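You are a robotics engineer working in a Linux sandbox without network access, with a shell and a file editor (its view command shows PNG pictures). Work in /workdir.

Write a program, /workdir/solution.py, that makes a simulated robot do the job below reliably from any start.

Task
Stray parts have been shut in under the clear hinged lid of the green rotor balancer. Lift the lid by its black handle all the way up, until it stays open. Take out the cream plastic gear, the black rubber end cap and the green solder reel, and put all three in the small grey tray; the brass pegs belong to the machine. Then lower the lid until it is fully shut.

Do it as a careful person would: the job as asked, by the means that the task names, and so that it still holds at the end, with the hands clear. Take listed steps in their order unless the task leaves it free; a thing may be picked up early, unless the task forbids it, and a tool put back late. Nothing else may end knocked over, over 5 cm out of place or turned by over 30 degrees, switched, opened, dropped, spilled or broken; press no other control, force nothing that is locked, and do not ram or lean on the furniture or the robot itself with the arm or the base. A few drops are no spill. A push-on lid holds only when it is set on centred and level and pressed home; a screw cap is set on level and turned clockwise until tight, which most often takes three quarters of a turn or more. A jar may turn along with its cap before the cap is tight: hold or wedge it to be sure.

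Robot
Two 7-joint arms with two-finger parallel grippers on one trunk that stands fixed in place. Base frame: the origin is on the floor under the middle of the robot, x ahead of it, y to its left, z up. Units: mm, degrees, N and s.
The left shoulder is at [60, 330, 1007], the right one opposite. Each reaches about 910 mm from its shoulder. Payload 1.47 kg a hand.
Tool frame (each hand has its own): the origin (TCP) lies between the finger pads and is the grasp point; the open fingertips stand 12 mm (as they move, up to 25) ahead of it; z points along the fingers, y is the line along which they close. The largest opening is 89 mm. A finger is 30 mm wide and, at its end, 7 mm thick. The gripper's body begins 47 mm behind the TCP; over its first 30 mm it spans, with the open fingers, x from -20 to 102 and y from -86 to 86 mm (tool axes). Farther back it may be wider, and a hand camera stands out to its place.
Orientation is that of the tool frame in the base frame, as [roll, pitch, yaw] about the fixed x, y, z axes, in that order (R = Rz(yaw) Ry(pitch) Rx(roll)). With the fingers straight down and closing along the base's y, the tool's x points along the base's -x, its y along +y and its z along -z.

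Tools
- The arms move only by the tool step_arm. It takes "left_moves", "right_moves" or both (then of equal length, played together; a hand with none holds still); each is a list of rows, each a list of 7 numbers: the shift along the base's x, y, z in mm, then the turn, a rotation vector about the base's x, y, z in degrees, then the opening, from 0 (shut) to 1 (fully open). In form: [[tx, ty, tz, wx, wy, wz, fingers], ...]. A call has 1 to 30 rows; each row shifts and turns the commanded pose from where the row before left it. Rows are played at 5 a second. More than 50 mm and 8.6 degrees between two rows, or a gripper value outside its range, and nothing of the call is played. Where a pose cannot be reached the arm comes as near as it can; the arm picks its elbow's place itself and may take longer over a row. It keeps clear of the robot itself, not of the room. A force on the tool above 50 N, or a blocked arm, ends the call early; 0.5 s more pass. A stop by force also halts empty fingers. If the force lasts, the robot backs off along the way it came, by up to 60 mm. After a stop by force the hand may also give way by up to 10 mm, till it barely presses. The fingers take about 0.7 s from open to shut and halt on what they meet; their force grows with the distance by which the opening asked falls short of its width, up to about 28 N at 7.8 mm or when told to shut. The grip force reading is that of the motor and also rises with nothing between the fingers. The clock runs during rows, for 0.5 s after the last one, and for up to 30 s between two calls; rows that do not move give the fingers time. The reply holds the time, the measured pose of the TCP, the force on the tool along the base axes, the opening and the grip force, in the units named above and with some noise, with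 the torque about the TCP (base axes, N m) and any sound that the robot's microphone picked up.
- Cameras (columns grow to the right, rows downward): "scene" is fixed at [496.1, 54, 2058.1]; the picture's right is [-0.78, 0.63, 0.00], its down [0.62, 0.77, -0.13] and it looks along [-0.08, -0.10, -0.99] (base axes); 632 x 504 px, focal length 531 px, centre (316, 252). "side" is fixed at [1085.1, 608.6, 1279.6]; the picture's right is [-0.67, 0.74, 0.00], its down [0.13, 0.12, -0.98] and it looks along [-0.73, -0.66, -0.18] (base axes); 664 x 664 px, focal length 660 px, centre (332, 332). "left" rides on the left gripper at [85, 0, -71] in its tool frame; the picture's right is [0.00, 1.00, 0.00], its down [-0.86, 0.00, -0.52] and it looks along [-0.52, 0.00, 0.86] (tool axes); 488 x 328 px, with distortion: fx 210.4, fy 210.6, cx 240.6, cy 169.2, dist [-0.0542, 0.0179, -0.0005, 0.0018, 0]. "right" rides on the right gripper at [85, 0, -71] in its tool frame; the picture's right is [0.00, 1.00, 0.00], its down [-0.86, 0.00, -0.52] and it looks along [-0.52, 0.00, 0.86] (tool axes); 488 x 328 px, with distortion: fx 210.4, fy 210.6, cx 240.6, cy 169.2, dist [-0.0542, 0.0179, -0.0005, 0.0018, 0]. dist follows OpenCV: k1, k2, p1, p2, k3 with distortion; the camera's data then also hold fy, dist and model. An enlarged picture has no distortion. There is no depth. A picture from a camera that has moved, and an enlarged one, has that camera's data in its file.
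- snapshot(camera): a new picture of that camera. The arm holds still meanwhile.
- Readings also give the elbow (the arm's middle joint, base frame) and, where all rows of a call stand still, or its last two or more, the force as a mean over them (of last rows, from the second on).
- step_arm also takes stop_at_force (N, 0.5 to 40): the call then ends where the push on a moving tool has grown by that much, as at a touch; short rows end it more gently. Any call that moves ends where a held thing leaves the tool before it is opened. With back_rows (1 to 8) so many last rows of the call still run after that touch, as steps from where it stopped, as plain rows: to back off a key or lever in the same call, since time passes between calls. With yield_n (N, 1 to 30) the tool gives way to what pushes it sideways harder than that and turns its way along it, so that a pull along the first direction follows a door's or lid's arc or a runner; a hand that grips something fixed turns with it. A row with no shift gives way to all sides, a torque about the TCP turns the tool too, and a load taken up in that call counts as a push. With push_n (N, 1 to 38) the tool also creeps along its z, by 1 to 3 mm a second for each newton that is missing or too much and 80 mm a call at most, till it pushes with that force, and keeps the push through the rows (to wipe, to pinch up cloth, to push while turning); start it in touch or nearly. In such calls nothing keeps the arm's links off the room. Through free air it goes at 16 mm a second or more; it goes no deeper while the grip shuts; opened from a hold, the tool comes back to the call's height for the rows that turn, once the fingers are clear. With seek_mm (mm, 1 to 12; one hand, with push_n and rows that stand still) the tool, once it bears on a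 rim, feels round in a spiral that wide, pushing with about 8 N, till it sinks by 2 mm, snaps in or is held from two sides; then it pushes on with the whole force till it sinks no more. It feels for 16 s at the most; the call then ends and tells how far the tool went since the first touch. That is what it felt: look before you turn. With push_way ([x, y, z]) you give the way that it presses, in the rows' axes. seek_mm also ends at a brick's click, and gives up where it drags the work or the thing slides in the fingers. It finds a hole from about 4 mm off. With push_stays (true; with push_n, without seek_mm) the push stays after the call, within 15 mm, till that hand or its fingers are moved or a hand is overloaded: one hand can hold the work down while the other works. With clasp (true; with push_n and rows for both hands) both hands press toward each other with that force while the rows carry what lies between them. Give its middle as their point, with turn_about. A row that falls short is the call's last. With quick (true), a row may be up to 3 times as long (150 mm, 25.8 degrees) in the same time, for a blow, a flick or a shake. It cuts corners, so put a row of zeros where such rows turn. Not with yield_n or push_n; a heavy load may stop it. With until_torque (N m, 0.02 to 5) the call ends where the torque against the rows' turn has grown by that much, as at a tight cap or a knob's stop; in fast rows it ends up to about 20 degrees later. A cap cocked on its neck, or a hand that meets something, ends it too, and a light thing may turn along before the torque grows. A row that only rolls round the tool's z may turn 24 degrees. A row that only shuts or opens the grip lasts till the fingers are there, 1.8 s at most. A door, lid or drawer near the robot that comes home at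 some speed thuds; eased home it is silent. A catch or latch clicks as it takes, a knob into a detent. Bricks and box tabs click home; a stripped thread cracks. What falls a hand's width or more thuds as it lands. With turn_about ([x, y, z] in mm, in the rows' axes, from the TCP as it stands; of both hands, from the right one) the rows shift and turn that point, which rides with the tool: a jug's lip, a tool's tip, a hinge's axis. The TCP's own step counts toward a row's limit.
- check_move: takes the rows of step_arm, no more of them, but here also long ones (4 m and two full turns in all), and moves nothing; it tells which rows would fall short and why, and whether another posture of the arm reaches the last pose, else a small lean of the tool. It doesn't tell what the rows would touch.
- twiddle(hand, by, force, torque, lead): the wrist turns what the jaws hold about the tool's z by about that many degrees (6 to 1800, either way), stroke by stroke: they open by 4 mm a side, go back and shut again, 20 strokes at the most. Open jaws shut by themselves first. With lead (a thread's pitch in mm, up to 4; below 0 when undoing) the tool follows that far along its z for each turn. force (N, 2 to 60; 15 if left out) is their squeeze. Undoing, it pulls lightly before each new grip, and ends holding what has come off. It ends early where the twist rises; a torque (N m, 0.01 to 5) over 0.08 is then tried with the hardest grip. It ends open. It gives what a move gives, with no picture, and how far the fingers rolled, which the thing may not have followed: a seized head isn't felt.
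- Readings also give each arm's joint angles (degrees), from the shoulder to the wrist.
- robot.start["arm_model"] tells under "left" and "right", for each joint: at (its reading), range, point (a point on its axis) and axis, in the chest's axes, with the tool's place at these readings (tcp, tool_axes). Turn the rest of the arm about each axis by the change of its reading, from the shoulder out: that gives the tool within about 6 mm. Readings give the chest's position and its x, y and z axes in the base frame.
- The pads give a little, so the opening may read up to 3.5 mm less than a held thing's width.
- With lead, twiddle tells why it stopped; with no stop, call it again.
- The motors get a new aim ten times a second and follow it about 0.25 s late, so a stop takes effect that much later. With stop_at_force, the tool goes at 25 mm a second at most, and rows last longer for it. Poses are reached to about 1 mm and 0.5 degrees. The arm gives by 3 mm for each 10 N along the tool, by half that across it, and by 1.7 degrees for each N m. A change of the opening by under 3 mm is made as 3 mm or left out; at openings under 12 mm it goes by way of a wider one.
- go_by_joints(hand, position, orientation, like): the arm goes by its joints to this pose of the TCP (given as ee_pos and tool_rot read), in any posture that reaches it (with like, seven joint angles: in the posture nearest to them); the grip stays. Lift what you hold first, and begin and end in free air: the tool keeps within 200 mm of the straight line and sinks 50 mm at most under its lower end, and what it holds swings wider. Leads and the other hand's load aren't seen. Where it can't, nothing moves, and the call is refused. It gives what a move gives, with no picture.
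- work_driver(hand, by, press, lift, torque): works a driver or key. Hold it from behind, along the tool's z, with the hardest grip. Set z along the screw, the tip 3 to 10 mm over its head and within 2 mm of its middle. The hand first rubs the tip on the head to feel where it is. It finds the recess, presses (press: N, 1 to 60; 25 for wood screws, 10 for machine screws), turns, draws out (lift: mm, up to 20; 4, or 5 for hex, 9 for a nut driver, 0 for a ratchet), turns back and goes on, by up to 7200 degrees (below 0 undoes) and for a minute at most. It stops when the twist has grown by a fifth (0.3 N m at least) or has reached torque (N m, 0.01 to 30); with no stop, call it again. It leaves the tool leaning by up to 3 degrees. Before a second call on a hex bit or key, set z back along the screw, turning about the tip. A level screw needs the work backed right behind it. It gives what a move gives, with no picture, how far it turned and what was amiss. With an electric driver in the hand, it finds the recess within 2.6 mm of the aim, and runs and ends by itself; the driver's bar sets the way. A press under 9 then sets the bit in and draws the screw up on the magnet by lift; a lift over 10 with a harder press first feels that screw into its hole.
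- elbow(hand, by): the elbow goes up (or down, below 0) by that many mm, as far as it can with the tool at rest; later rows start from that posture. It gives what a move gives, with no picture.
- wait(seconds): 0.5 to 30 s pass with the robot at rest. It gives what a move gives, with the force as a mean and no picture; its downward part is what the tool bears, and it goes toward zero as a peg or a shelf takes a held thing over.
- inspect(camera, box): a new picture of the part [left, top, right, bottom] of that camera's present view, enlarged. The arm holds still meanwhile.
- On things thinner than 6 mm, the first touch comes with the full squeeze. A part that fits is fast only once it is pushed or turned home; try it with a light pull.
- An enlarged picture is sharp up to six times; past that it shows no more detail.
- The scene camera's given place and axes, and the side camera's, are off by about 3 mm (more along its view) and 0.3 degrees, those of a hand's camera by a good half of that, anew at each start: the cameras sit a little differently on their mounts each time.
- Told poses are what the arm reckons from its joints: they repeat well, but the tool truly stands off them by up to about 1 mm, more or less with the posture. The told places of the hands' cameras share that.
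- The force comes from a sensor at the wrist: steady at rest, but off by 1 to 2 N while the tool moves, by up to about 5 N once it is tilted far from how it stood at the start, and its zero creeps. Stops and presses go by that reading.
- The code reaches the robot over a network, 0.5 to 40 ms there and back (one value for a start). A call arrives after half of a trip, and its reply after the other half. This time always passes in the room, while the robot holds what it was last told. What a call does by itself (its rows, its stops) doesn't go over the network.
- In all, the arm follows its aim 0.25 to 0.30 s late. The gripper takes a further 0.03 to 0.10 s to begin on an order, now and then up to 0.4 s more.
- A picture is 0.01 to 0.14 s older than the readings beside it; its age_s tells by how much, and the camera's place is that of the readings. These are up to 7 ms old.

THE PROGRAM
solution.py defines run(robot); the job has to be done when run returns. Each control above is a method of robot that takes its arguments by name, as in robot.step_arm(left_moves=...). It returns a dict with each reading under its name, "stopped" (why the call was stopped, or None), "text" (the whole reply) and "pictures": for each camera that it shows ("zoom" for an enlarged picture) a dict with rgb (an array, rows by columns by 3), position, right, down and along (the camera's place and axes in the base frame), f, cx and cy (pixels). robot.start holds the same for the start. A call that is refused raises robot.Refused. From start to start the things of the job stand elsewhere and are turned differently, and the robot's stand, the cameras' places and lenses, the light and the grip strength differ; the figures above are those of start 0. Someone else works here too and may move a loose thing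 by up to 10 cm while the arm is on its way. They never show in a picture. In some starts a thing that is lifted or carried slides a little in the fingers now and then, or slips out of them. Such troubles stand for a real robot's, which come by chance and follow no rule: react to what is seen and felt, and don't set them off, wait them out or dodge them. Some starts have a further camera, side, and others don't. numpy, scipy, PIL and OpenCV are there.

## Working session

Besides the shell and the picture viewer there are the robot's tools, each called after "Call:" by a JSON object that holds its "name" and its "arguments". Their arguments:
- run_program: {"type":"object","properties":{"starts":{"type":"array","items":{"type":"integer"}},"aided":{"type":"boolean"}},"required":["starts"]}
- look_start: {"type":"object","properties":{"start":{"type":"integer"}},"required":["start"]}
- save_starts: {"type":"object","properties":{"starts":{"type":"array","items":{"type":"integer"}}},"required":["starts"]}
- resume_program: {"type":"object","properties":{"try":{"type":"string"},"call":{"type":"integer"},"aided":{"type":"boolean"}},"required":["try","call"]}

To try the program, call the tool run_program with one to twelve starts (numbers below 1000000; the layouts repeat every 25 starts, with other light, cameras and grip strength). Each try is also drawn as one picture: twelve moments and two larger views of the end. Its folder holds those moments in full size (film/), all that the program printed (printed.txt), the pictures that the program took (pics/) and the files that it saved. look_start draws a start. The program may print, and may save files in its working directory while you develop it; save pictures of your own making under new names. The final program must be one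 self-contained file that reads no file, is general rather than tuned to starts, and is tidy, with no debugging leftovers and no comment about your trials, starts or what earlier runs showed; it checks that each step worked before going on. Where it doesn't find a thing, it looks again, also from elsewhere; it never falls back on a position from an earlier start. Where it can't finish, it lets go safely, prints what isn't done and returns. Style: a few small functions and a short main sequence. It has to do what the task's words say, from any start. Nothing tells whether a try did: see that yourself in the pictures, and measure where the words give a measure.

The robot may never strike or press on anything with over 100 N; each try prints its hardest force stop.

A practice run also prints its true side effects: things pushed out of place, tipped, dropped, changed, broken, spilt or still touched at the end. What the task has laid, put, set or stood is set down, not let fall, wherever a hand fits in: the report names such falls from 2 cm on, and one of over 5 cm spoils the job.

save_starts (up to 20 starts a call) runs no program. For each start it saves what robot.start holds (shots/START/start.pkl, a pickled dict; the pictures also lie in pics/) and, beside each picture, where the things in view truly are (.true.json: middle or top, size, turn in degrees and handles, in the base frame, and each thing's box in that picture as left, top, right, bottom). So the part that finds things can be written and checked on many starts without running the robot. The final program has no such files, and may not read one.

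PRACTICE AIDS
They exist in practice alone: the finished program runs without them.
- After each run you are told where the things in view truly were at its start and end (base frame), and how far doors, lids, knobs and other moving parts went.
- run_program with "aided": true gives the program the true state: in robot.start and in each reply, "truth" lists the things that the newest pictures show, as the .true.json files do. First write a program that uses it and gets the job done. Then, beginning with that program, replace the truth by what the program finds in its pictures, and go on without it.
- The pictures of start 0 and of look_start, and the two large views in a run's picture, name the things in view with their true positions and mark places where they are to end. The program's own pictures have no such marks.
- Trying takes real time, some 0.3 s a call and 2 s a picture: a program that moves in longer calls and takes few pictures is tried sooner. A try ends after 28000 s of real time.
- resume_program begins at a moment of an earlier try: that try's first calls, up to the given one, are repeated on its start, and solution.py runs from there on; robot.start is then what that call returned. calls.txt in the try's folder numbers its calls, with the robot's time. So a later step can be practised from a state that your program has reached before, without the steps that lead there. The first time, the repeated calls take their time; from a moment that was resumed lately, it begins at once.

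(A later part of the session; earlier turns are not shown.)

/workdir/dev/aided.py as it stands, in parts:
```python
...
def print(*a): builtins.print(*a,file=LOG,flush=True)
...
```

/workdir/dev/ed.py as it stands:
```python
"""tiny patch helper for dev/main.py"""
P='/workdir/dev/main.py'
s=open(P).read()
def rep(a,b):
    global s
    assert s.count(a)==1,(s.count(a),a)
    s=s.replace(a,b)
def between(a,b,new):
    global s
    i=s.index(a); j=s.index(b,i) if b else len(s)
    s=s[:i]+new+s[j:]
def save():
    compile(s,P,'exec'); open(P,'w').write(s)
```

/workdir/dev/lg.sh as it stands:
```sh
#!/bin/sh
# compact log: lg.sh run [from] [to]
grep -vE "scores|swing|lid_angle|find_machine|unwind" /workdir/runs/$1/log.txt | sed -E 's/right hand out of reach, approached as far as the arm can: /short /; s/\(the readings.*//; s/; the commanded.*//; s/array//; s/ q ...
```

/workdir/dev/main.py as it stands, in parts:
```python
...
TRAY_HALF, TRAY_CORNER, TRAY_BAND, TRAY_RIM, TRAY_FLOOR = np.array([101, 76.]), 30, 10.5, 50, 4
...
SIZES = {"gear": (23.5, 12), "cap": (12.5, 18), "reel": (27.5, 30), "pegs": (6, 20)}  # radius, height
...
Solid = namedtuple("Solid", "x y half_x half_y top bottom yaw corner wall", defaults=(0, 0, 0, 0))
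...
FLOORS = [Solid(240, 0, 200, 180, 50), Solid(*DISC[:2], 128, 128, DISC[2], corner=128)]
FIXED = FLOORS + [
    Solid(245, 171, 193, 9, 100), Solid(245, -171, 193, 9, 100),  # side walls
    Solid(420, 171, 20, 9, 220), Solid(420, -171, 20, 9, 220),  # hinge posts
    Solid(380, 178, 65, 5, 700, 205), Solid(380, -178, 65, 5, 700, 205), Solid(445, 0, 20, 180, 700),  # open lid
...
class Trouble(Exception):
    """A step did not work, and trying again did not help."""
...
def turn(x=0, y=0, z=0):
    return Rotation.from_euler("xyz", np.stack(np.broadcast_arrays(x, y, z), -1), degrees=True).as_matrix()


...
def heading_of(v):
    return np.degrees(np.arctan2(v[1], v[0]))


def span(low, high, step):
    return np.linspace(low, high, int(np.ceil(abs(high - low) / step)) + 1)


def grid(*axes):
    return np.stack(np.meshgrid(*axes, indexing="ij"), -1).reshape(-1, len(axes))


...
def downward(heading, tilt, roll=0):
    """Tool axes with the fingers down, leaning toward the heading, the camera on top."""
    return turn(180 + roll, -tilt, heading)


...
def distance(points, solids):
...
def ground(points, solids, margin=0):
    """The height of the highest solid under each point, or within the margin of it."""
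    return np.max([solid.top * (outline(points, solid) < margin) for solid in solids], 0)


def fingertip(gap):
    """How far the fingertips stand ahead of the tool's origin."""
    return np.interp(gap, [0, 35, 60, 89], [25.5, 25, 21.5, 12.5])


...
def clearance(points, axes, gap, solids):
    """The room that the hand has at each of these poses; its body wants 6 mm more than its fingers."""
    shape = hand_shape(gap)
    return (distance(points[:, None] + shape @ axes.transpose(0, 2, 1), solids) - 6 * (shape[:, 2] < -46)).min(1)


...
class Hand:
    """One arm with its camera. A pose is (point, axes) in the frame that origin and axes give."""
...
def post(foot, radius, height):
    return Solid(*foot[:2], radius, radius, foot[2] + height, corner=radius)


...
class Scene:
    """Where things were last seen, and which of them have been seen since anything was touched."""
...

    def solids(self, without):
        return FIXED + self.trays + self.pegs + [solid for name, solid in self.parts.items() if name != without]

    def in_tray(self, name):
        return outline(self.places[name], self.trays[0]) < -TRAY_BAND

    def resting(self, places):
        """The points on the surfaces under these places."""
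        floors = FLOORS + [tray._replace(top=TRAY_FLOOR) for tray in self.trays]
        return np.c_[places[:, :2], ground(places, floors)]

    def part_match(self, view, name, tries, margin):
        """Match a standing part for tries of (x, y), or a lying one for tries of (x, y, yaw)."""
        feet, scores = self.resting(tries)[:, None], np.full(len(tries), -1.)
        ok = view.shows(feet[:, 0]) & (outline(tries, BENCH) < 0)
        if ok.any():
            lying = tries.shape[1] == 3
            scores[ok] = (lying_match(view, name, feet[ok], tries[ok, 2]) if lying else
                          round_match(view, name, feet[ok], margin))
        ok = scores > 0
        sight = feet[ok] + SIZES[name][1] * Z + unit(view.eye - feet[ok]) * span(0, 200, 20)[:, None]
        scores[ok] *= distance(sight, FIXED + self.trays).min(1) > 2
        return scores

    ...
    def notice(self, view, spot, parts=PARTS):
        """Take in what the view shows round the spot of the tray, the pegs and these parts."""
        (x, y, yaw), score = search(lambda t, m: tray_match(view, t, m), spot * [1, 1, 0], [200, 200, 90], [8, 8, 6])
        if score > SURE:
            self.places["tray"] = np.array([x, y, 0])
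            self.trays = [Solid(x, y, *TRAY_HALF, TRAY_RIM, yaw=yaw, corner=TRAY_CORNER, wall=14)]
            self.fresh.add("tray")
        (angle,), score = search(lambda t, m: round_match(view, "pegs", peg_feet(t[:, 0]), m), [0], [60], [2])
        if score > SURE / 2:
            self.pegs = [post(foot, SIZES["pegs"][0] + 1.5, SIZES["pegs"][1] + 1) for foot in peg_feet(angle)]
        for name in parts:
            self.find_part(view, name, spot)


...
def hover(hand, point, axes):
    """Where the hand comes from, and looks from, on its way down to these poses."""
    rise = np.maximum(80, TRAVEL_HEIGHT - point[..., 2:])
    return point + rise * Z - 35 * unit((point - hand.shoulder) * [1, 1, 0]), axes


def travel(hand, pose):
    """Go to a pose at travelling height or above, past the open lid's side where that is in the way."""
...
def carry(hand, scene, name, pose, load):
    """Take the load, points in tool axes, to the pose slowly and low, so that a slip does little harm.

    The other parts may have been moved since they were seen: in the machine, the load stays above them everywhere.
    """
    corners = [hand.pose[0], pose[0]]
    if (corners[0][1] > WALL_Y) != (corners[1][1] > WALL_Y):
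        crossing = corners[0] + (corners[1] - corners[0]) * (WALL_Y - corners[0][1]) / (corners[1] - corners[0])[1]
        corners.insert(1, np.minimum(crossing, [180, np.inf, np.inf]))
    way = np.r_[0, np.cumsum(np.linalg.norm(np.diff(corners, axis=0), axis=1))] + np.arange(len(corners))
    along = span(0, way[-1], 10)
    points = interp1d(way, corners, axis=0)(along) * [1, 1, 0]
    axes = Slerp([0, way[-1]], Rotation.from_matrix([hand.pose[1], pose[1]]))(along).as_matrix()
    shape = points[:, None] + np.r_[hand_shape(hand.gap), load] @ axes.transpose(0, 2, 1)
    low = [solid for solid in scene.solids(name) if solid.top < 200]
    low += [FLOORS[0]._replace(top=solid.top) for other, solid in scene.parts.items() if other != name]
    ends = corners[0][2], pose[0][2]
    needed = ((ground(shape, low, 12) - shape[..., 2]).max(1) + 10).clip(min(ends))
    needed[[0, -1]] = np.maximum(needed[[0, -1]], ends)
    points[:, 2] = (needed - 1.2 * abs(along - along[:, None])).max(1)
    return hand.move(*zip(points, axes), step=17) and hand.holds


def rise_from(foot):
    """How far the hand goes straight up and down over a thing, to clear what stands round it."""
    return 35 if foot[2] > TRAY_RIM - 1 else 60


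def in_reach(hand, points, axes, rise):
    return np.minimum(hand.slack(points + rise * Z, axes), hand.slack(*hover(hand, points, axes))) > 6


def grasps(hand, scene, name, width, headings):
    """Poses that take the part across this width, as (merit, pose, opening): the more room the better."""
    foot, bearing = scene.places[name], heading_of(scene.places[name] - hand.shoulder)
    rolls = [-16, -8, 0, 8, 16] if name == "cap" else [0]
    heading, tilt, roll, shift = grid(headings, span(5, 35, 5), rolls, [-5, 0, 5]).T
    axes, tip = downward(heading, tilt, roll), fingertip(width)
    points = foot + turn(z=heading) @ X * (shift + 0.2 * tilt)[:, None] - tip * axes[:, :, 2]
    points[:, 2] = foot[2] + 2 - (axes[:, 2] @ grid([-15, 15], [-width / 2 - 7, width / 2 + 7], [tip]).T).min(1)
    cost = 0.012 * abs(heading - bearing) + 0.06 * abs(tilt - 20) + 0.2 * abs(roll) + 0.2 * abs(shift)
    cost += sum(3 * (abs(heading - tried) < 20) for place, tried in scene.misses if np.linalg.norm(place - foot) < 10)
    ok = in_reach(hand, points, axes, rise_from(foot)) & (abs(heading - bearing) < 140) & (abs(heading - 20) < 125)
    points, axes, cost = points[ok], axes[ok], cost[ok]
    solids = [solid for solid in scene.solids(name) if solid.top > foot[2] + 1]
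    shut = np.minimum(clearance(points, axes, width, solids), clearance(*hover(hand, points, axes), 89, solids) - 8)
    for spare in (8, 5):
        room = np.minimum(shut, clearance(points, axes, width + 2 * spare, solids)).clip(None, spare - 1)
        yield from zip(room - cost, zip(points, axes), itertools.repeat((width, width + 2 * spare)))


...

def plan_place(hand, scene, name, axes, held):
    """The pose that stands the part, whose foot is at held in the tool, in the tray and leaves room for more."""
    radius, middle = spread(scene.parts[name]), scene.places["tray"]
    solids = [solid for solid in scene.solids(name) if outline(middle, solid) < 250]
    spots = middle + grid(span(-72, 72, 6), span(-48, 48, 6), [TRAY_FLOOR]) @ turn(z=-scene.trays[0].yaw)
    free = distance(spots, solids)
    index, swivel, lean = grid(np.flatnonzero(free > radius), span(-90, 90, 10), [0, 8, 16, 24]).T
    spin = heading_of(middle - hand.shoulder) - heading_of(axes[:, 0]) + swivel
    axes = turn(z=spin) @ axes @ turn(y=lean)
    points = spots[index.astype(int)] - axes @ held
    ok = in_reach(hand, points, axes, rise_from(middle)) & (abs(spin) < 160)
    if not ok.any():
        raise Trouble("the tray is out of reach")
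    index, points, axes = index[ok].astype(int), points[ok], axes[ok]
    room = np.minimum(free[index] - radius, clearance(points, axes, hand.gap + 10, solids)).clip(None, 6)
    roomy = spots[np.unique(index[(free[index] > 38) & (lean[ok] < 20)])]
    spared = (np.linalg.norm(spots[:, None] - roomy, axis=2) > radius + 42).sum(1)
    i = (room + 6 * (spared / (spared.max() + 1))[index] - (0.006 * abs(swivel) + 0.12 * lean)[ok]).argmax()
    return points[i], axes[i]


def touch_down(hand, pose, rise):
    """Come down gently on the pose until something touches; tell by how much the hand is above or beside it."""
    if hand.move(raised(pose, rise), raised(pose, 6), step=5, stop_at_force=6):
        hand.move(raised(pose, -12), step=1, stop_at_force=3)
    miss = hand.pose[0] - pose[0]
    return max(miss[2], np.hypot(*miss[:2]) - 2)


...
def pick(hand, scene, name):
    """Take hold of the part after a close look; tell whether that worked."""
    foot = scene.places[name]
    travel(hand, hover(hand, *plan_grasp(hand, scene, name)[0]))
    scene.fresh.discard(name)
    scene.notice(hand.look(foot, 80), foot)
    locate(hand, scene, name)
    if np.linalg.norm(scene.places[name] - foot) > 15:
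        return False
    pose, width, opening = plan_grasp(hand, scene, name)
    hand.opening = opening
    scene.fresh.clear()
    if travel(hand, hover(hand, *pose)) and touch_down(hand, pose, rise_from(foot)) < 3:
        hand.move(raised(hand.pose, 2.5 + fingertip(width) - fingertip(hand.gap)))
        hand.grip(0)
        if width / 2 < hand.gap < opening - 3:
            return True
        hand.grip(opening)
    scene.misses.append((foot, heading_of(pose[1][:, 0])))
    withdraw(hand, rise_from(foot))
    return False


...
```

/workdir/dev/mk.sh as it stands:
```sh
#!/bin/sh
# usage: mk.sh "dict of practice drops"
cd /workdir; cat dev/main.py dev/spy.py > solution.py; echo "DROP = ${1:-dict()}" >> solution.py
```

```bash
cd /workdir; sh dev/lg.sh 017_start77 1 42 | cut -c1-150; echo; sh dev/lg.sh 017_start89 1 200 | grep -vE "^ pic.*\]$" | cut -c1-150 | head -70
```

```text
 pic 7 #53 at [218 0 66.] [0.09, 0.95, 1.0, 1.0, 1.0] gear [139 8 66.] err 1 cap [231 23 66.] err 2 reel [230 -62 66.] err 2
 pic 8 #57 at [ 80 330 0] [0.91, -1.0, 0.2, 0.29, 0.11, 0.2] tray [ 74 367 0.] err 1
 pic 9 #60 at [139 8 66.] [-0.01, -1.0, 1.0, 0.99, -1.0, 0.32] gear [139 8 66.] err 2 cap [231 23 66.] err 2
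touch_down [35] -> -1.7 #64 t 96.6 p [137 4 91.] gap 62.9
pick ['gear'] -> True true (([138., 9., 73.]), 0) hdg 64 #66 t 99.3 p [137 4 97.] gap 47.4
 DROP 68 at [100 266.6 96.2] []
put ['gear'] true (([179., 206., 7.]), 0) hdg 108 #69 t 109.5 p [100 267 96.] gap 0.0
 pic 10 #73 at [100 267 4.] [0.83, -1.0, 1.0, 0.25, 0.1, 0.17] tray [ 74 368 0.] err 1 gear [180 205 0.] err 2
 pic 11 #76 at [180 205 0.] [0.04, -1.0, 0.09, 0.19, 0.17, 0.33]
 pic 12 #79 at [180 205 0.] [0.26, -1.0, 0.62, -1.0, 0.12, 0.15] gear [180 207 0.] err 1
touch_down [60] -> 93.5 #82 t 137.6 p [165 198 120.] gap 62.9
pick ['gear'] -> False true (([179., 206., 7.]), 0) hdg -88 #83 t 139.9 p [164 197 179.] gap 62.9
 pic 13 #86 at [180 207 0.] [0.2, -1.0, 0.65, -1.0, 0.09, 0.14] gear [180 207 0.] err 2
 pic 14 #89 at [ 74 368 0.] [0.79, -1.0, 0.34, 0.43, 0.12, 0.27] tray [ 74 367 0.] err 1
 pic 15 #93 at [180 207 0.] [-0.04, -1.0, 0.11, 0.18, 0.15, 0.31]
 pic 16 #98 at [180 207 0.] [0.22, -1.0, 0.64, -1.0, 0.14, 0.12] gear [180 207 0.] err 2
touch_down [60] -> 93.8 #102 t 178.4 p [166 198 120.] gap 62.9
pick ['gear'] -> False true (([179., 206., 7.]), 0) hdg -88 #103 t 180.7 p [165 197 179.] gap 62.9
 pic 17 #107 at [180 207 0.] [0.2, -1.0, 0.65, -1.0, 0.15, 0.14] gear [180 206 0.] err 1
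 pic 18 #110 at [ 74 367 0.] [0.8, -1.0, 0.49, 0.43, 0.18, 0.27] tray [ 74 367 0.] err 1
 pic 19 #113 at [180 206 0.] [0.04, -1.0, 1.0, 0.24, 0.11, 0.15] gear [180 204 0.] err 2
touch_down [60] -> 92.9 #116 t 204.2 p [161 201 121.] gap 62.9
pick ['gear'] -> False true (([179., 206., 7.]), 0) hdg -64 #117 t 206.3 p [160 201 181.] gap 62.9
 pic 20 #122 at [180 204 0.] [0.21, -1.0, 0.57, 0.86, 0.09, 0.17] gear [181 207 0.] err 2 cap [235 23 66.] err 5
 pic 21 #126 at [ 74 367 0.] [0.8, -1.0, -1.0, 0.41, 0.1, 0.26] tray [ 74 367 0.] err 1
 pic 22 #129 at [181 207 0.] [0.08, -1.0, 1.0, 0.26, 0.04, 0.15] gear [180 204 0.] err 2
touch_down [60] -> 10.9 #132 t 231.6 p [180 209 37.] gap 62.9
pick ['gear'] -> False true (([179., 206., 7.]), 0) hdg 88 #133 t 233.7 p [180 209 98.] gap 62.9
 pic 23 #137 at [180 204 0.] [0.22, -1.0, 0.6, -1.0, 0.14, 0.15] gear [180 207 0.] err 1
 pic 24 #140 at [ 74 367 0.] [0.8, -1.0, 0.43, 0.44, 0.18, 0.27] tray [ 74 367 0.] err 1
 pic 25 #143 at [180 207 0.] [-1.0, -1.0, 0.15, 0.18, 0.14, 0.22]
 pic 26 #147 at [180 207 0.] [0.24, -1.0, 0.61, -1.0, 0.1, 0.14] gear [179 206 0.] err 1
touch_down [60] -> 94.0 #150 t 266.0 p [165 197 121.] gap 62.9
pick ['gear'] -> False true (([179., 206., 7.]), 0) hdg -88 #151 t 268.1 p [165 196 179.] gap 62.9
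 pic 27 #155 at [179 206 0.] [0.23, -1.0, 0.63, -1.0, 0.1, 0.13] gear [180 207 0.] err 1
 pic 28 #158 at [ 74 367 0.] [0.79, -1.0, 0.58, 0.43, 0.2, 0.26] tray [ 74 367 0.] err 1 gear [184 207 0.] err 5
 pic 29 #161 at [184 207 0.] [-0.0, -1.0, 1.0, 0.23, 0.05, 0.15] gear [180 204 0.] err 2
touch_down [60] -> 92.9 #164 t 291.4 p [161 201 121.] gap 62.9
pick ['gear'] -> False true (([179., 206., 7.]), 0) hdg -64 #165 t 293.6 p [160 200 180.] gap 62.9
 pic 30 #170 at [180 204 0.] [0.25, -1.0, 0.61, -1.0, 0.1, 0.15] gear [180 208 0.] err 2
 pic 31 #174 at [ 74 367 0.] [0.8, -1.0, 0.47, 0.43, 0.16, 0.27] tray [ 74 367 0.] err 1
 pic 32 #177 at [180 208 0.] [0.15, -1.0, 1.0, 0.26, 0.05, 0.18] gear [180 204 0.] err 2

 pic 6 #43 at [218 0 66.] [0.06, 0.82, 1.0, 0.99, 1.0] gear [172 12 66.] err 2 cap [193 98 66.] err 3 reel [263 -55 66.] err 1
 pic 7 #47 at [ 80 330 0] [0.89, -1.0, 0.25, 0.28, 0.08, 0.21] tray [156 326 0.] err 2
 pic 8 #51 at [172 12 66.] [0.02, -0.01, 0.24, 1.0, 0.03, 0.27] cap [193 99 66.] err 2
 pic 9 #54 at [172 12 66.] [0.06, 0.84, 0.97, 0.99, 1.0] gear [172 13 66.] err 1 cap [193 99 66.] err 2 reel [263 -55 66.] err 1
touch_down [35] -> -1.0 #59 t 90.7 p [168 12 90.] gap 62.9
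pick ['gear'] -> True true (([173., 13., 72.]), 1) hdg 8 #61 t 93.5 p [168 12 96.] gap 48.0
 DROP 63 at [149.4 155.8 139.6] []
put ['gear'] true (([140., 152., 72.]), 90) hdg 2 #64 t 102.1 p [149 156 139.] gap 0.0
 pic 10 #69 at [149 156 50.] [0.77, 0.66, 0.42, 1.0, 0.25, 0.16] tray [156 325 0.] err 1 cap [193 100 66.] err 2
 pic 11 #72 at [218 0 66.] [0.08, 0.75, 0.3, 0.99, 1.0] cap [193 98 66.] err 3 reel [263 -55 66.] err 1
 pic 12 #75 at [ 80 330 0.] [0.89, -1.0, 0.32, 0.26, 0.07, 0.2] tray [156 325 0.] err 2
 pic 13 #78 at [200 280 0.] [0.86, -1.0, 0.23, 0.2, 0.19, 0.23] tray [156 326 0.] err 1
 pic 17 #90 at [149 156 50.] [0.83, 0.67, 0.23, 1.0, 1.0, 0.09, 0.17] tray [156 326 0.] err 1 gear [139 150 50.] err 2 cap [193 100 66.] err 2
 pic 18 #94 at [139 150 50.] [0.03, -1.0, 0.18, 0.86, 1.0, 0.14, 0.1] cap [193 100 66.] err 1
 pic 19 #97 at [139 150 50.] [0.78, 0.73, 0.52, 0.51, 0.99, 0.25, 0.17] tray [156 325 0.] err 1 cap [193 100 66.] err 2
 pic 20 #100 at [218 0 66.] [0.1, 0.76, 0.18, 0.47, 0.99, 1.0] cap [193 98 66.] err 3 reel [263 -55 66.] err 1
 pic 21 #103 at [ 80 330 0.] [0.89, -1.0, 0.25, 0.61, 0.31, 0.07, 0.18] tray [156 325 0.] err 2
 pic 22 #106 at [200 280 0.] [0.87, -1.0, 0.26, 0.59, 0.33, 0.21, 0.24] tray [156 326 0.] err 1
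 pic 24 #112 at [ 0 200 0.] [0.21, -1.0, 0.4, 0.98, -1.0, 0.17, 0.2] gear [140 151 50.] err 1
touch_down [35] -> 40.7 #115 t 174.0 p [138 147 120.] gap 56.7
pick ['gear'] -> False true (([140., 152., 72.]), 90) hdg 67 #116 t 175.6 p [138 147 154.] gap 56.7
 pic 25 #119 at [140 151 50.] [0.77, 0.65, 0.54, 0.51, 0.99, 0.25, 0.17] tray [156 325 0.] err 1 cap [192 100 66.] err 2
 pic 26 #122 at [218 0 66.] [0.11, 0.79, 0.28, 0.45, 0.99, 1.0] cap [193 99 66.] err 2 reel [263 -55 66.] err 1
 pic 27 #125 at [ 80 330 0.] [0.88, -1.0, 0.2, 0.61, 0.3, 0.07, 0.21] tray [156 325 0.] err 2
 pic 28 #128 at [200 280 0.] [0.87, -1.0, 0.2, 0.59, 0.19, 0.12, 0.24] tray [156 325 0.] err 1
 pic 30 #134 at [ 0 200 0.] [0.17, -1.0, 0.37, 0.98, 0.2, 0.21, 0.19] gear [140 151 50.] err 1
 pic 31 #137 at [140 151 50.] [0.27, -1.0, 0.31, 0.98, -1.0, 0.07, 0.21] gear [139 151 50.] err 2
touch_down [35] -> 39.5 #141 t 216.0 p [134 152 120.] gap 27.9
pick ['gear'] -> False true (([140., 152., 72.]), 90) hdg -25 #142 t 217.6 p [134 153 155.] gap 27.6
 pic 32 #146 at [139 151 50.] [0.78, 0.71, 0.5, 0.5, 0.99, 0.26, 0.16] tray [156 326 0.] err 1 cap [192 100 66.] err 2
 pic 33 #149 at [218 0 66.] [0.11, 0.8, 0.19, 0.47, 0.99, 1.0] cap [193 99 66.] err 2 reel [263 -55 66.] err 1
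 pic 34 #152 at [ 80 330 0.] [0.89, -1.0, 0.27, 0.6, 0.32, 0.05, 0.21] tray [155 325 0.] err 2
 pic 35 #155 at [200 280 0.] [0.86, -1.0, 0.2, 0.58, 0.26, 0.17, 0.24] tray [156 325 0.] err 1
 pic 37 #161 at [ 0 200 0.] [0.2, -1.0, 0.28, 0.97, 0.23, 0.21, 0.18] gear [142 151 50.] err 2
 pic 38 #164 at [142 151 50.] [0.02, -1.0, 0.29, 0.74, 1.0, 0.12, 0.09] cap [193 100 66.] err 1
 pic 39 #167 at [142 151 50.] [0.78, 0.63, 0.49, 0.59, 0.99, 0.27, 0.16] tray [156 326 0.] err 1 cap [192 99 66.] err 2
 pic 40 #170 at [218 0 66.] [0.09, 0.76, 0.22, 0.45, 0.99, 1.0] cap [193 99 66.] err 2 reel [263 -55 66.] err 1
 pic 41 #173 at [ 80 330 0.] [0.89, -1.0, -0.01, 0.6, 0.25, -1.0, 0.22] tray [156 325 0.] err 2
 pic 42 #176 at [200 280 0.] [0.87, -1.0, 0.23, 0.55, -1.0, 0.16, 0.23] tray [156 325 0.] err 1
 pic 44 #182 at [ 0 200 0.] [-1.0, -1.0, 0.36, 0.98, 0.19, 0.21, 0.18] gear [142 151 50.] err 2
touch_down [35] -> 40.0 #185 t 280.8 p [136 145 119.] gap 56.7
pick ['gear'] -> False true (([140., 152., 72.]), 90) hdg 65 #186 t 282.3 p [136 145 154.] gap 56.7
 pic 45 #189 at [142 151 50.] [0.78, 0.64, 0.57, 0.51, 0.99, 0.27, 0.16] tray [156 326 0.] err 1 gear [140 156 50.] err 4 cap [192 100 66.] err 2
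 pic 46 #192 at [140 156 50.] [0.12, -1.0, 0.34, 1.0, 1.0, 0.2, 0.14] gear [138 152 50.] err 2 cap [193 100 66.] err 1
touch_down [35] -> 36.5 #196 t 300.8 p [135 152 117.] gap 21.7
pick ['gear'] -> False true (([140., 152., 72.]), 90) hdg -23 #197 t 302.4 p [134 154 153.] gap 21.7
 pic 47 #201 at [138 152 50.] [0.76, 0.66, 0.49, 0.52, 0.99, 0.24, 0.16] tray [156 325 0.] err 1 cap [192 99 66.] err 2
 pic 48 #204 at [218 0 66.] [0.07, 0.72, 0.27, 0.45, 0.99, 0.99] cap [193 99 66.] err 2 reel [263 -55 66.] err 1
 pic 49 #207 at [ 80 330 0.] [0.89, -1.0, 0.36, 0.6, 0.26, -1.0, 0.23] tray [156 326 0.] err 2
 pic 50 #210 at [200 280 0.] [0.87, -1.0, 0.21, 0.6, -1.0, 0.2, 0.25] tray [156 326 0.] err 2
 pic 52 #216 at [ 0 200 0.] [0.19, -1.0, 0.33, 0.98, 0.2, 0.23, 0.19] gear [140 151 50.] err 1
 pic 53 #219 at [140 151 50.] [0.15, -1.0, 0.17, 0.82, 0.99, 0.15, 0.09] cap [193 100 66.] err 1
 pic 54 #222 at [140 151 50.] [0.78, 0.64, 0.54, 0.5, 0.99, 0.26, 0.16] tray [156 325 0.] err 1 cap [192 99 66.] err 2
 pic 55 #225 at [218 0 66.] [0.09, 0.82, 0.36, 0.47, 0.99, 1.0] cap [193 98 66.] err 3 reel [263 -55 66.] err 1
 pic 56 #228 at [ 80 330 0.] [0.88, -1.0, 0.25, 0.59, -1.0, 0.08, 0.22] tray [156 325 0.] err 2
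 pic 57 #231 at [200 280 0.] [0.87, -1.0, 0.24, 0.57, -1.0, 0.19, 0.25] tray [156 325 0.] err 1
 pic 59 #237 at [ 0 200 0.] [0.18, -1.0, 0.35, 0.97, -1.0, 0.24, 0.18] gear [141 151 50.] err 2
touch_down [35] -> 40.2 #240 t 366.9 p [136 145 119.] gap 56.7
pick ['gear'] -> False true (([140., 152., 72.]), 90) hdg 65 #241 t 368.4 p [136 146 155.] gap 56.7
 pic 60 #244 at [141 151 50.] [0.76, 0.65, 0.51, 0.5, 0.99, 0.25, 0.21] tray [156 326 0.] err 1 cap [192 100 66.] err 2
 pic 61 #247 at [218 0 66.] [0.1, 0.73, 0.13, 0.47, 0.99, 1.0] cap [193 99 66.] err 2 reel [263 -55 66.] err 1
 pic 62 #250 at [ 80 330 0.] [0.87, -1.0, 0.3, 0.63, 0.3, 0.05, 0.19] tray [156 325 0.] err 2
 pic 63 #253 at [200 280 0.] [0.86, -1.0, 0.26, 0.56, 0.22, 0.17, 0.23] tray [156 325 0.] err 1
 pic 65 #259 at [ 0 200 0.] [0.21, -1.0, 0.39, 0.97, 0.2, 0.22, 0.2] gear [141 151 50.] err 2
 pic 66 #262 at [141 151 50.] [0.26, -1.0, 0.3, 0.97, -1.0, 0.09, 0.22] gear [139 151 50.] err 1
touch_down [35] -> 36.5 #266 t 409.6 p [135 151 117.] gap 21.7
pick ['gear'] -> False true (([140., 152., 72.]), 90) hdg -25 #267 t 411.1 p [135 153 152.] gap 21.7
 pic 67 #271 at [139 151 50.] [0.77, 0.64, 0.48, 0.5, 0.99, 0.25, 0.18] tray [156 326 0.] err 1 cap [193 99 66.] err 2
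 pic 68 #274 at [218 0 66.] [0.09, 0.78, 0.28, 0.46, 0.99, 1.0] cap [193 98 66.] err 3 reel [263 -55 66.] err 1
 pic 69 #277 at [ 80 330 0.] [0.87, -1.0, -0.03, 0.6, -1.0, 0.05, 0.21] tray [156 325 0.] err 2
```

```bash
cd /workdir/dev; python3 - <<'E'
from ed import *
between('FIXED = FLOORS + [','''    Solid(420, 171''','''WALLS = [Solid(245, 171, 193, 9, 100), Solid(245, -171, 193, 9, 100)]
FIXED = FLOORS + WALLS + [
''')
between('    def solids(self, without)','    def in_tray','''    def others(self, name):
        return [solid for other, solid in self.parts.items() if other != name]

    def solids(self, without):
        return FIXED + self.trays + self.pegs + self.others(without)

    def failed_headings(self, name):
        return [heading for place, heading in self.misses if np.linalg.norm(place - self.places[name]) < 10]

''')
rep('''        feet, scores = self.resting(tries)[:, None], np.full(len(tries), -1.)
''','''        feet, scores, lying = self.resting(tries)[:, None], np.full(len(tries), -1.), tries.shape[1] == 3
''')
rep('''            lying = tries.shape[1] == 3
''','')
rep('distance(sight, FIXED + self.trays).min(1) > 2','distance(sight, FIXED + self.trays + self.others(name) * lying).min(1) > 2')
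rep('''        for name in parts:
            self.find_part''','''        for name in reversed(parts):
            self.find_part''')
rep('''for other, solid in scene.parts.items() if other != name]
    ends''','''for solid in scene.others(name)]
    ends''')
rep('''    return 35 if foot[2] > TRAY_RIM - 1 else 60''','''    return max(35, max(TRAY_RIM, ground(foot, WALLS, 50)) + 10 - foot[2])''')
between('def grasps(','def plan_place(','''def grasps(hand, scene, name, heading):
    """Ways to take the part with this heading, as (merit, pose, width, opening): the more room the better."""
    part, foot = scene.parts[name], scene.places[name]
    swivel = abs(heading - heading_of(foot - hand.shoulder))
    cos, sin, _ = abs(turn(z=heading - part.yaw) @ X)
    width = 2 * (part.corner or part.half_x * sin + part.half_y * cos)
    tilt, roll, shift = grid(span(5, 35, 5), span(-16, 16, 8) if name == "cap" else [0], span(-10, 10, 5)).T
    axes, tip = downward(heading, tilt, roll), fingertip(width)
    points = foot + turn(z=heading) @ X * (shift + 0.2 * tilt)[:, None] - tip * axes[:, :, 2]
    points[:, 2] = foot[2] + 2 - (axes[:, 2] @ grid([-15, 15], [-width / 2 - 7, width / 2 + 7], [tip]).T).min(1)
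    cost = 0.012 * swivel + 0.06 * abs(tilt - 20) + 0.2 * abs(roll) + 0.04 * shift ** 2
    cost += 16 * cos * sin * (not part.corner) + sum(3 * (abs(heading - h) < 20) for h in scene.failed_headings(name))
    ok = in_reach(hand, points, axes, rise_from(foot)) & (swivel < 140)
    points, axes, cost = points[ok], axes[ok], cost[ok]
    solids = [solid for solid in scene.solids(name) if solid.top > foot[2] + 1]
    shut = np.minimum(clearance(points, axes, width, solids), clearance(*hover(hand, points, axes), 89, solids) - 8)
    for spare in (8, 5):
        room = np.minimum(shut, clearance(points, axes, width + 2 * spare, solids)).clip(None, spare - 1)
        for merit, *pose in zip(room - cost, points, axes):
            yield merit, pose, width, width + 2 * spare


def plan_grasp(hand, scene, name):
    """The best pose to take the part in, its width there and the opening to come with."""
    options = [option for heading in span(-104, 144, 8) for option in grasps(hand, scene, name, heading)]
    if not options:
        raise Trouble(f"the {name} is out of reach")
    return max(options, key=lambda option: option[0])[1:]


''')
rep('''    if travel(hand, hover(hand, *pose)) and touch_down(hand, pose, rise_from(foot)) < 3:''',
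'''    leeway = 16 if scene.failed_headings(name) else 3
    if travel(hand, hover(hand, *pose)) and touch_down(hand, pose, rise_from(foot)) < leeway:''')
rep('''        if width / 2 < hand.gap < opening - 3:''','''        if min(scene.parts[name].half_x, scene.parts[name].half_y) < hand.gap < opening - 3:''')
save()
E
cat > test_map.py <<'E'
"""best room for a grasp of each part at resting places round the machine"""
import pickle,sys,numpy as np
import main as M
from multiprocessing import Pool
class R: start=pickle.load(open('/workdir/shots/0/start.pkl','rb'))
def job(a):
    stand,name,x,y,yaw=a
    h=M.Hand(R,'right'); h.origin=np.array([*stand,800.]); sc=M.Scene()
    foot=sc.resting(np.array([[x,y]],float))[0]; r,ht=M.SIZES[name]
    if M.distance(foot+[0,0,1.+r],[s._replace(top=999) for s in M.FIXED if s.top>foot[2]+1 and s.bottom==0])<(r if yaw is None else ht/2)-1: return '  .'
    sc.places[name]=foot; sc.parts[name]=M.post(foot,r,ht+3) if yaw is None else M.Solid(x,y,ht/2,r,foot[2]+2*r,yaw=yaw)
    o=[o for hd in M.span(-104,144,8) for o in M.grasps(h,sc,name,hd)]
    if not o: return '  x'
    _,pose,w,op=max(o,key=lambda o:o[0])
    room=M.clearance(pose[0][None],pose[1][None],op,[s for s in sc.solids(name) if s.top>foot[2]+1])[0]
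    return f'{min(9,int(np.floor(room))):3d}'
if __name__=='__main__':
    stand=eval(sys.argv[1]); name=sys.argv[2]; yaw=eval(sys.argv[3]); r=M.SIZES[name][0] if yaw is None else 8
    xs=[-80,-30,40-r,60,100,140,180,220,260,300,340,380]; ys=[300,240,180+r,162-r,120,60,0,-60,-120,-162+r]
    with Pool() as p: out=p.map(job,[(stand,name,x,y,yaw) for y in ys for x in xs])
    print(stand,name,yaw); print('     '+''.join(f'{int(x):4d}' for x in xs))
    for i,y in enumerate(ys): print(f'{int(y):5d}',*out[i*len(xs):(i+1)*len(xs)])
E
ls ../shots | head -3; time (python3 test_map.py "(442,-130)" gear None; python3 test_map.py "(442,-130)" cap None;  python3 test_map.py "(442,-130)" gear 70)
```

```text
0
1
10
(442, -130) gear None
      -80 -30  16  60 100 140 180 220 260 300 340 380
  300   9   9   9   9   9   9   9   7   .   .   .   .
  240   9   9   9   7   9   9   8   8  -4 -12 -12   x
  203   9   9   9   9   9   9  -1 -13 -14 -13 -15   x
  138   9   9   9   9   9   3   .   .   .   2   2  -8
  120   9   9   7   9   6   .   9   9   9   .   7   2
   60   9   9   7   9   .   9   9   9   9   9   .   3
    0   9   9   7   9   9   9   9   9   9   9   9   3
  -60   9   9   7   9   .   9   9   9   9   9   .   3
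 -120   9   9   7   8   8   .   9   9   9   .   2   0
 -138   9   9   9   6   9   2   .   .   .   2  -9 -10
(442, -130) cap None
      -80 -30  27  60 100 140 180 220 260 300 340 380
  300   9   9   9   9   9   9   9   6  -4   .   .   .
  240   9   9   9   7   9   8   8   9   3  -8 -12   x
  192   9   9   9   5   4   4   3  -1  -9  -9 -14 -15
  149   9   9   5   7   5   5   0   0  -1   3  -6  -9
  120   9   9   6   9   7   6   8   8   6   6   7   3
   60   9   9   6   8   .   9   9   9   9   9   .   7
    0   9   9   6   7   9   9   9   9   9   9   9   6
  -60   9   9   6   9   .   9   9   9   9   9   .   7
 -120   9   9   6   6   6   5   7   7   7   6   8   1
 -149   9   9   5   4   2   2   2   1   1   3  -4  -9
(442, -130) gear 70
      -80 -30  32  60 100 140 180 220 260 300 340 380
  300   9   9   9   9   9   9   9   7  -9   .   .   .
  240   9   9   9   7   7   7   7   7   4 -11 -12   x
  188   9   9   9   2   0   0 -15 -16 -15 -16 -22 -25
  154   9   9   1   9   0   0   0   0  -9  -9  -9 -11
  120   9   9   2   9   9   6   9   9   9   4   6   2
   60   9   9   2   9   .   9   9   9   9   9   2   1
    0   9   9   2   7   9   9   9   9   9   9   9   1
  -60   9   9   2   9   .   9   9   9   9   9   1   1
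 -120   9   7   2   9   8   4   9   9   9   0   9   1
 -154   9   9   1   6  -9  -9  -9  -9 -10  -9  -9 -18
real	1m36.621s
user	3m0.080s
sys	0m9.090s
```

```bash
cd /workdir/dev; python3 - <<'E'
from ed import *
rep('np.minimum(crossing, [180, np.inf, np.inf])','np.minimum(crossing, [130, np.inf, np.inf])')
save()
E
sh mk.sh "dict(gear=4,cap=3,reel=2)"; python3 -c "import sys; sys.path.insert(0,'/workdir'); import os; os.chdir('/tmp'); import solution"
```

```text
(no output)
```

Call:
{"name": "run_program", "arguments": {"starts": [103,104,107,109,113], "aided": true}}

```text
start 103: the program ran to its end; ended at 624 s after 366 calls; force stops 0; side effects: gear was dropped, not set down; nylon planet gear was let fall 10 cm into its place; picture: runs/018_start103/film.png
truly, at the start (base frame, mm): rotor balancer guard middle [580.0, -80.0, 983.0], turned to -0.0 degrees (shut 0.0, open 95.0); nylon planet gear middle [564.0, -36.0, 872.0], turned -3.0 degrees; parts tray middle [516.0, 232.0, 825.0], turned 126.0 degrees; axle end cap middle [608.0, -108.0, 878.0], turned -94.0 degrees; solder reel middle [675.0, -107.0, 881.0], turned 107.0 degrees; rotor balancer power switch middle [478.0, -329.0, 870.0], turned to -0.0 degrees (shut 0.0, open 90.0); rotor balancer start button middle [483.0, -405.0, 870.0], slid to -0.0 (shut 0.0, open 4.0); rotor balancer stop button middle [483.0, -476.0, 870.0], slid to -0.0 (shut 0.0, open 4.0); gauss meter probe arm middle [667.0, 550.0, 1096.0], turned to 75.0 degrees (shut 0.0, open 75.0)
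truly, at the end (base frame, mm): rotor balancer guard middle [580.0, -80.0, 983.0], turned to -0.0 degrees (shut 0.0, open 95.0); nylon planet gear middle [506.0, 199.0, 810.0], turned 20.0 degrees; parts tray middle [516.0, 232.0, 825.0], turned 126.0 degrees; axle end cap middle [565.0, 222.0, 817.0], turned 131.0 degrees; solder reel middle [501.0, 258.0, 819.0], turned 85.0 degrees; rotor balancer power switch middle [478.0, -329.0, 870.0], turned to -0.0 degrees (shut 0.0, open 90.0); rotor balancer spindle middle [610.0, -80.0, 860.0], turned to 0.5 degrees (shut 0.0, open 360.0); rotor balancer start button middle [483.0, -405.0, 870.0], slid to -0.0 (shut 0.0, open 4.0); rotor bench rules drawer middle [473.0, -161.0, 686.0], slid to 0.0 (shut 0.0, open 332.0); magnetiser fire button middle [463.0, 761.0, 955.0], slid to -0.0 (shut 0.0, open 4.0)
truly, parts that move: rotor balancer guard turns from 0 (shut) to 95 (open) degrees: -0 at the start, -0 to 95 on the way, -0 at the end; rotor balancer power switch turns from 0 (shut) to 90 (open) degrees: -0 at the start, -0 to -0 on the way, -0 at the end; rotor balancer start button slides from 0 (shut) to 4 (open) mm: -0 at the start, -0 to -0 on the way, -0 at the end; rotor balancer stop button slides from 0 (shut) to 4 (open) mm: -0 at the start, -0 to -0 on the way, -0 at the end; gauss meter probe arm turns from 0 (shut) to 75 (open) degrees: 75 at the start, 75 to 75 on the way, 75 at the end; magnetiser fire button slides from 0 (shut) to 4 (open) mm: -0 at the start, -0 to -0 on the way, -0 at the end; rotor balancer spindle turns from 0 (shut) to 360 (open) degrees: -0 at the start, -0.1 to 0.8 on the way, 0.5 at the end; rotor bench rules drawer slides from 0 (shut) to 332 (open) mm: 0 at the start,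 0 to 0 on the way, 0 at the end
Trouble: the reel finds no place in the tray
Done.

start 104: the program ran to its end; ended at 966 s after 561 calls; force stops 1, the hardest at 50 N; side effects: gear was dropped, not set down; cap was dropped, not set down; reel was dropped, not set down; nylon planet gear was let fall 8 cm into its place; axle end cap was let fall 6 cm into its place; solder reel was let fall 8 cm into its place; picture: runs/018_start104/film.png
truly, at the start (base frame, mm): rotor balancer guard middle [630.0, -130.0, 983.0], turned to -0.0 degrees (shut 0.0, open 95.0); nylon planet gear middle [630.0, -47.0, 872.0], turned 53.0 degrees; parts tray middle [467.0, 170.0, 825.0], turned 91.0 degrees; axle end cap middle [700.0, -28.0, 878.0], turned 79.0 degrees; solder reel middle [741.0, -160.0, 881.0], turned 174.0 degrees; rotor balancer power switch middle [528.0, -379.0, 870.0], turned to -0.0 degrees (shut 0.0, open 90.0); rotor balancer start button middle [533.0, -455.0, 870.0], slid to -0.0 (shut 0.0, open 4.0); gauss meter probe arm middle [717.0, 500.0, 1096.0], turned to 75.0 degrees (shut 0.0, open 75.0)
truly, at the end (base frame, mm): rotor balancer guard middle [630.0, -130.0, 983.0], turned to -0.0 degrees (shut 0.0, open 95.0); nylon planet gear middle [525.0, 63.0, 822.0], turned 8.0 degrees; parts tray middle [470.0, 170.0, 825.0], turned 91.0 degrees; axle end cap middle [460.0, 156.0, 817.0], turned 69.0 degrees; solder reel middle [510.0, 228.0, 831.0], turned -74.0 degrees; rotor balancer power switch middle [528.0, -379.0, 870.0], turned to -0.0 degrees (shut 0.0, open 90.0); rotor balancer spindle middle [660.0, -130.0, 860.0], turned to -0.1 degrees (shut 0.0, open 360.0); rotor balancer start button middle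 [533.0, -455.0, 870.0], slid to -0.0 (shut 0.0, open 4.0); rotor bench rules drawer middle [523.0, -211.0, 686.0], slid to 0.0 (shut 0.0, open 332.0)
truly, parts that move: rotor balancer guard turns from 0 (shut) to 95 (open) degrees: -0 at the start, -0 to 95 on the way, -0 at the end; rotor balancer power switch turns from 0 (shut) to 90 (open) degrees: -0 at the start, -0 to -0 on the way, -0 at the end; rotor balancer start button slides from 0 (shut) to 4 (open) mm: -0 at the start, -0 to -0 on the way, -0 at the end; gauss meter probe arm turns from 0 (shut) to 75 (open) degrees: 75 at the start, 75 to 75 on the way, 75 at the end; rotor balancer spindle turns from 0 (shut) to 360 (open) degrees: -0 at the start, -0.1 to -0 on the way, -0.1 at the end; rotor bench rules drawer slides from 0 (shut) to 332 (open) mm: 0 at the start, 0 to 0 on the way, 0 at the end; rotor balancer stop button slides from 0 (shut) to 4 (open) mm: -0 at the start, -0 to -0 on the way, -0 at the end; gauss meter zero button slides from 0 (shut) to 4 (open) mm: -0 at the start, -0 to -0 on the way, -0 at the end
Trouble: the gear can't be taken hold of
Trouble: the gear is nowhere to be seen
Not done: putting the gear in the tray

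start 107: the program ran to its end; ended at 423 s after 261 calls; force stops 0; side effects: cap was dropped, not set down; reel was dropped, not set down; axle end cap was let fall 9 cm into its place; solder reel was let fall 9 cm into its place; picture: runs/018_start107/film.png
truly, at the start (base frame, mm): rotor balancer guard middle [580.0, -180.0, 983.0], turned to -0.0 degrees (shut 0.0, open 95.0); nylon planet gear middle [697.0, -165.0, 872.0], turned -10.0 degrees; parts tray middle [565.0, 103.0, 825.0], turned 89.0 degrees; axle end cap middle [619.0, -102.0, 878.0], turned 123.0 degrees; solder reel middle [603.0, -200.0, 881.0], turned 143.0 degrees; gauss meter probe arm middle [667.0, 450.0, 1096.0], turned to 75.0 degrees (shut 0.0, open 75.0); rotor balancer power switch middle [478.0, -429.0, 870.0], turned to -0.0 degrees (shut 0.0, open 90.0); rotor balancer start button middle [483.0, -505.0, 870.0], slid to -0.0 (shut 0.0, open 4.0)
truly, at the end (base frame, mm): rotor balancer guard middle [580.0, -180.0, 983.0], turned to -0.0 degrees (shut 0.0, open 95.0); nylon planet gear middle [577.0, 156.0, 810.0], turned 4.0 degrees; parts tray middle [563.0, 102.0, 825.0], turned 88.0 degrees; axle end cap middle [540.0, 107.0, 817.0], turned 166.0 degrees; solder reel middle [528.0, 74.0, 832.0], turned -75.0 degrees; rotor balancer power switch middle [478.0, -429.0, 870.0], turned to -0.0 degrees (shut 0.0, open 90.0); rotor balancer spindle middle [610.0, -180.0, 860.0], turned to -0.2 degrees (shut 0.0, open 360.0); rotor balancer start button middle [483.0, -505.0, 870.0], slid to -0.0 (shut 0.0, open 4.0); magnetiser fire button middle [463.0, 661.0, 955.0], slid to -0.0 (shut 0.0, open 4.0); rotor bench rules drawer middle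 [473.0, -261.0, 686.0], slid to 0.0 (shut 0.0, open 332.0); magnetiser charge button middle [463.0, 727.0, 955.0], slid to -0.0 (shut 0.0, open 4.0)
truly, parts that move: rotor balancer guard turns from 0 (shut) to 95 (open) degrees: -0 at the start, -0 to 95 on the way, -0 at the end; gauss meter probe arm turns from 0 (shut) to 75 (open) degrees: 75 at the start, 75 to 75 on the way, 75 at the end; rotor balancer power switch turns from 0 (shut) to 90 (open) degrees: -0 at the start, -0 to -0 on the way, -0 at the end; rotor balancer start button slides from 0 (shut) to 4 (open) mm: -0 at the start, -0 to -0 on the way, -0 at the end; magnetiser fire button slides from 0 (shut) to 4 (open) mm: -0 at the start, -0 to -0 on the way, -0 at the end; magnetiser charge button slides from 0 (shut) to 4 (open) mm: -0 at the start, -0 to -0 on the way, -0 at the end; rotor balancer spindle turns from 0 (shut) to 360 (open) degrees: 0 at the start, -0.2 to 0.1 on the way, -0.2 at the end; rotor bench rules drawer slides from 0 (shut) to 332 (open) mm: 0 at the start, 0 to 0 on the way, 0 at the end
Done.

start 109: the program ran to its end; ended at 665 s after 361 calls; force stops 0; side effects: none; picture: runs/018_start109/film.png
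truly, at the start (base frame, mm): rotor balancer guard middle [680.0, -180.0, 983.0], turned to -0.0 degrees (shut 0.0, open 95.0); nylon planet gear middle [668.0, -258.0, 872.0], turned -165.0 degrees; parts tray middle [517.0, 183.0, 825.0], turned -44.0 degrees; axle end cap middle [737.0, -277.0, 878.0], turned 29.0 degrees; solder reel middle [682.0, -105.0, 881.0], turned -27.0 degrees; rotor balancer power switch middle [578.0, -429.0, 870.0], turned to -0.0 degrees (shut 0.0, open 90.0)
truly, at the end (base frame, mm): rotor balancer guard middle [680.0, -180.0, 983.0], turned to -0.0 degrees (shut 0.0, open 95.0); nylon planet gear middle [490.0, 174.0, 810.0], turned 5.0 degrees; parts tray middle [482.0, 202.0, 825.0], turned -39.0 degrees; axle end cap middle [524.0, 209.0, 817.0], turned -28.0 degrees; solder reel middle [465.0, 230.0, 831.0], turned 152.0 degrees; rotor balancer power switch middle [578.0, -429.0, 870.0], turned to -0.0 degrees (shut 0.0, open 90.0); rotor balancer spindle middle [710.0, -180.0, 860.0], turned to 0.4 degrees (shut 0.0, open 360.0); rotor balancer start button middle [583.0, -505.0, 870.0], slid to -0.0 (shut 0.0, open 4.0); rotor bench rules drawer middle [573.0, -261.0, 686.0], slid to 0.0 (shut 0.0, open 332.0)
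truly, parts that move: rotor balancer guard turns from 0 (shut) to 95 (open) degrees: -0 at the start, -0 to 95 on the way, -0 at the end; rotor balancer power switch turns from 0 (shut) to 90 (open) degrees: -0 at the start, -0 to -0 on the way, -0 at the end; rotor balancer spindle turns from 0 (shut) to 360 (open) degrees: 0 at the start, 0 to 0.4 on the way, 0.4 at the end; rotor balancer start button slides from 0 (shut) to 4 (open) mm: -0 at the start, -0 to -0 on the way, -0 at the end; rotor bench rules drawer slides from 0 (shut) to 332 (open) mm: 0 at the start, 0 to 0 on the way, 0 at the end; rotor balancer stop button slides from 0 (shut) to 4 (open) mm: -0 at the start, -0 to -0 on the way, -0 at the end; gauss meter zero button slides from 0 (shut) to 4 (open) mm: -0 at the start, -0 to -0 on the way, -0 at the end; gauss meter power switch turns from 0 (shut) to 90 (open) degrees: -0 at the start, -0 to -0 on the way, -0 at the end
Done.

start 113: the program ran to its end; ended at 115 s after 83 calls; force stops 0; side effects: none; picture: runs/018_start113/film.png
truly, at the start (base frame, mm): rotor balancer guard middle [630.0, -130.0, 983.0], turned to -0.0 degrees (shut 0.0, open 95.0); nylon planet gear middle [725.0, -136.0, 872.0], turned -25.0 degrees; parts tray middle [497.0, 220.0, 825.0], turned 50.0 degrees; axle end cap middle [585.0, -132.0, 878.0], turned 26.0 degrees; solder reel middle [676.0, -53.0, 881.0], turned -85.0 degrees; rotor balancer power switch middle [528.0, -379.0, 870.0], turned to -0.0 degrees (shut 0.0, open 90.0); rotor balancer start button middle [533.0, -455.0, 870.0], slid to -0.0 (shut 0.0, open 4.0); gauss meter probe arm middle [717.0, 500.0, 1096.0], turned to 75.0 degrees (shut 0.0, open 75.0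)
truly, at the end (base frame, mm): rotor balancer guard middle [864.0, -130.0, 1264.0], turned to 95.0 degrees (shut 0.0, open 95.0); nylon planet gear middle [725.0, -136.0, 872.0], turned -25.0 degrees; parts tray middle [497.0, 220.0, 825.0], turned 50.0 degrees; axle end cap middle [585.0, -132.0, 878.0], turned 26.0 degrees; solder reel middle [676.0, -53.0, 881.0], turned -85.0 degrees
truly, parts that move: rotor balancer guard turns from 0 (shut) to 95 (open) degrees: -0 at the start, -0 to 95 on the way, 95 at the end; rotor balancer power switch turns from 0 (shut) to 90 (open) degrees: -0 at the start, -0 to -0 on the way, -0 at the end; rotor balancer start button slides from 0 (shut) to 4 (open) mm: -0 at the start, -0 to -0 on the way, -0 at the end; gauss meter probe arm turns from 0 (shut) to 75 (open) degrees: 75 at the start, 75 to 75 on the way, 75 at the end; rotor balancer spindle turns from 0 (shut) to 360 (open) degrees: -0 at the start, -0 to -0 on the way, -0 at the end; rotor bench rules drawer slides from 0 (shut) to 332 (open) mm: 0 at the start, 0 to 0 on the way, 0 at the end; rotor balancer stop button slides from 0 (shut) to 4 (open) mm: -0 at the start, -0 to -0 on the way, -0 at the end
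Giving up: the lid stays at 94 degrees
Not done: opening the lid, putting the parts in the tray, shutting the lid
```

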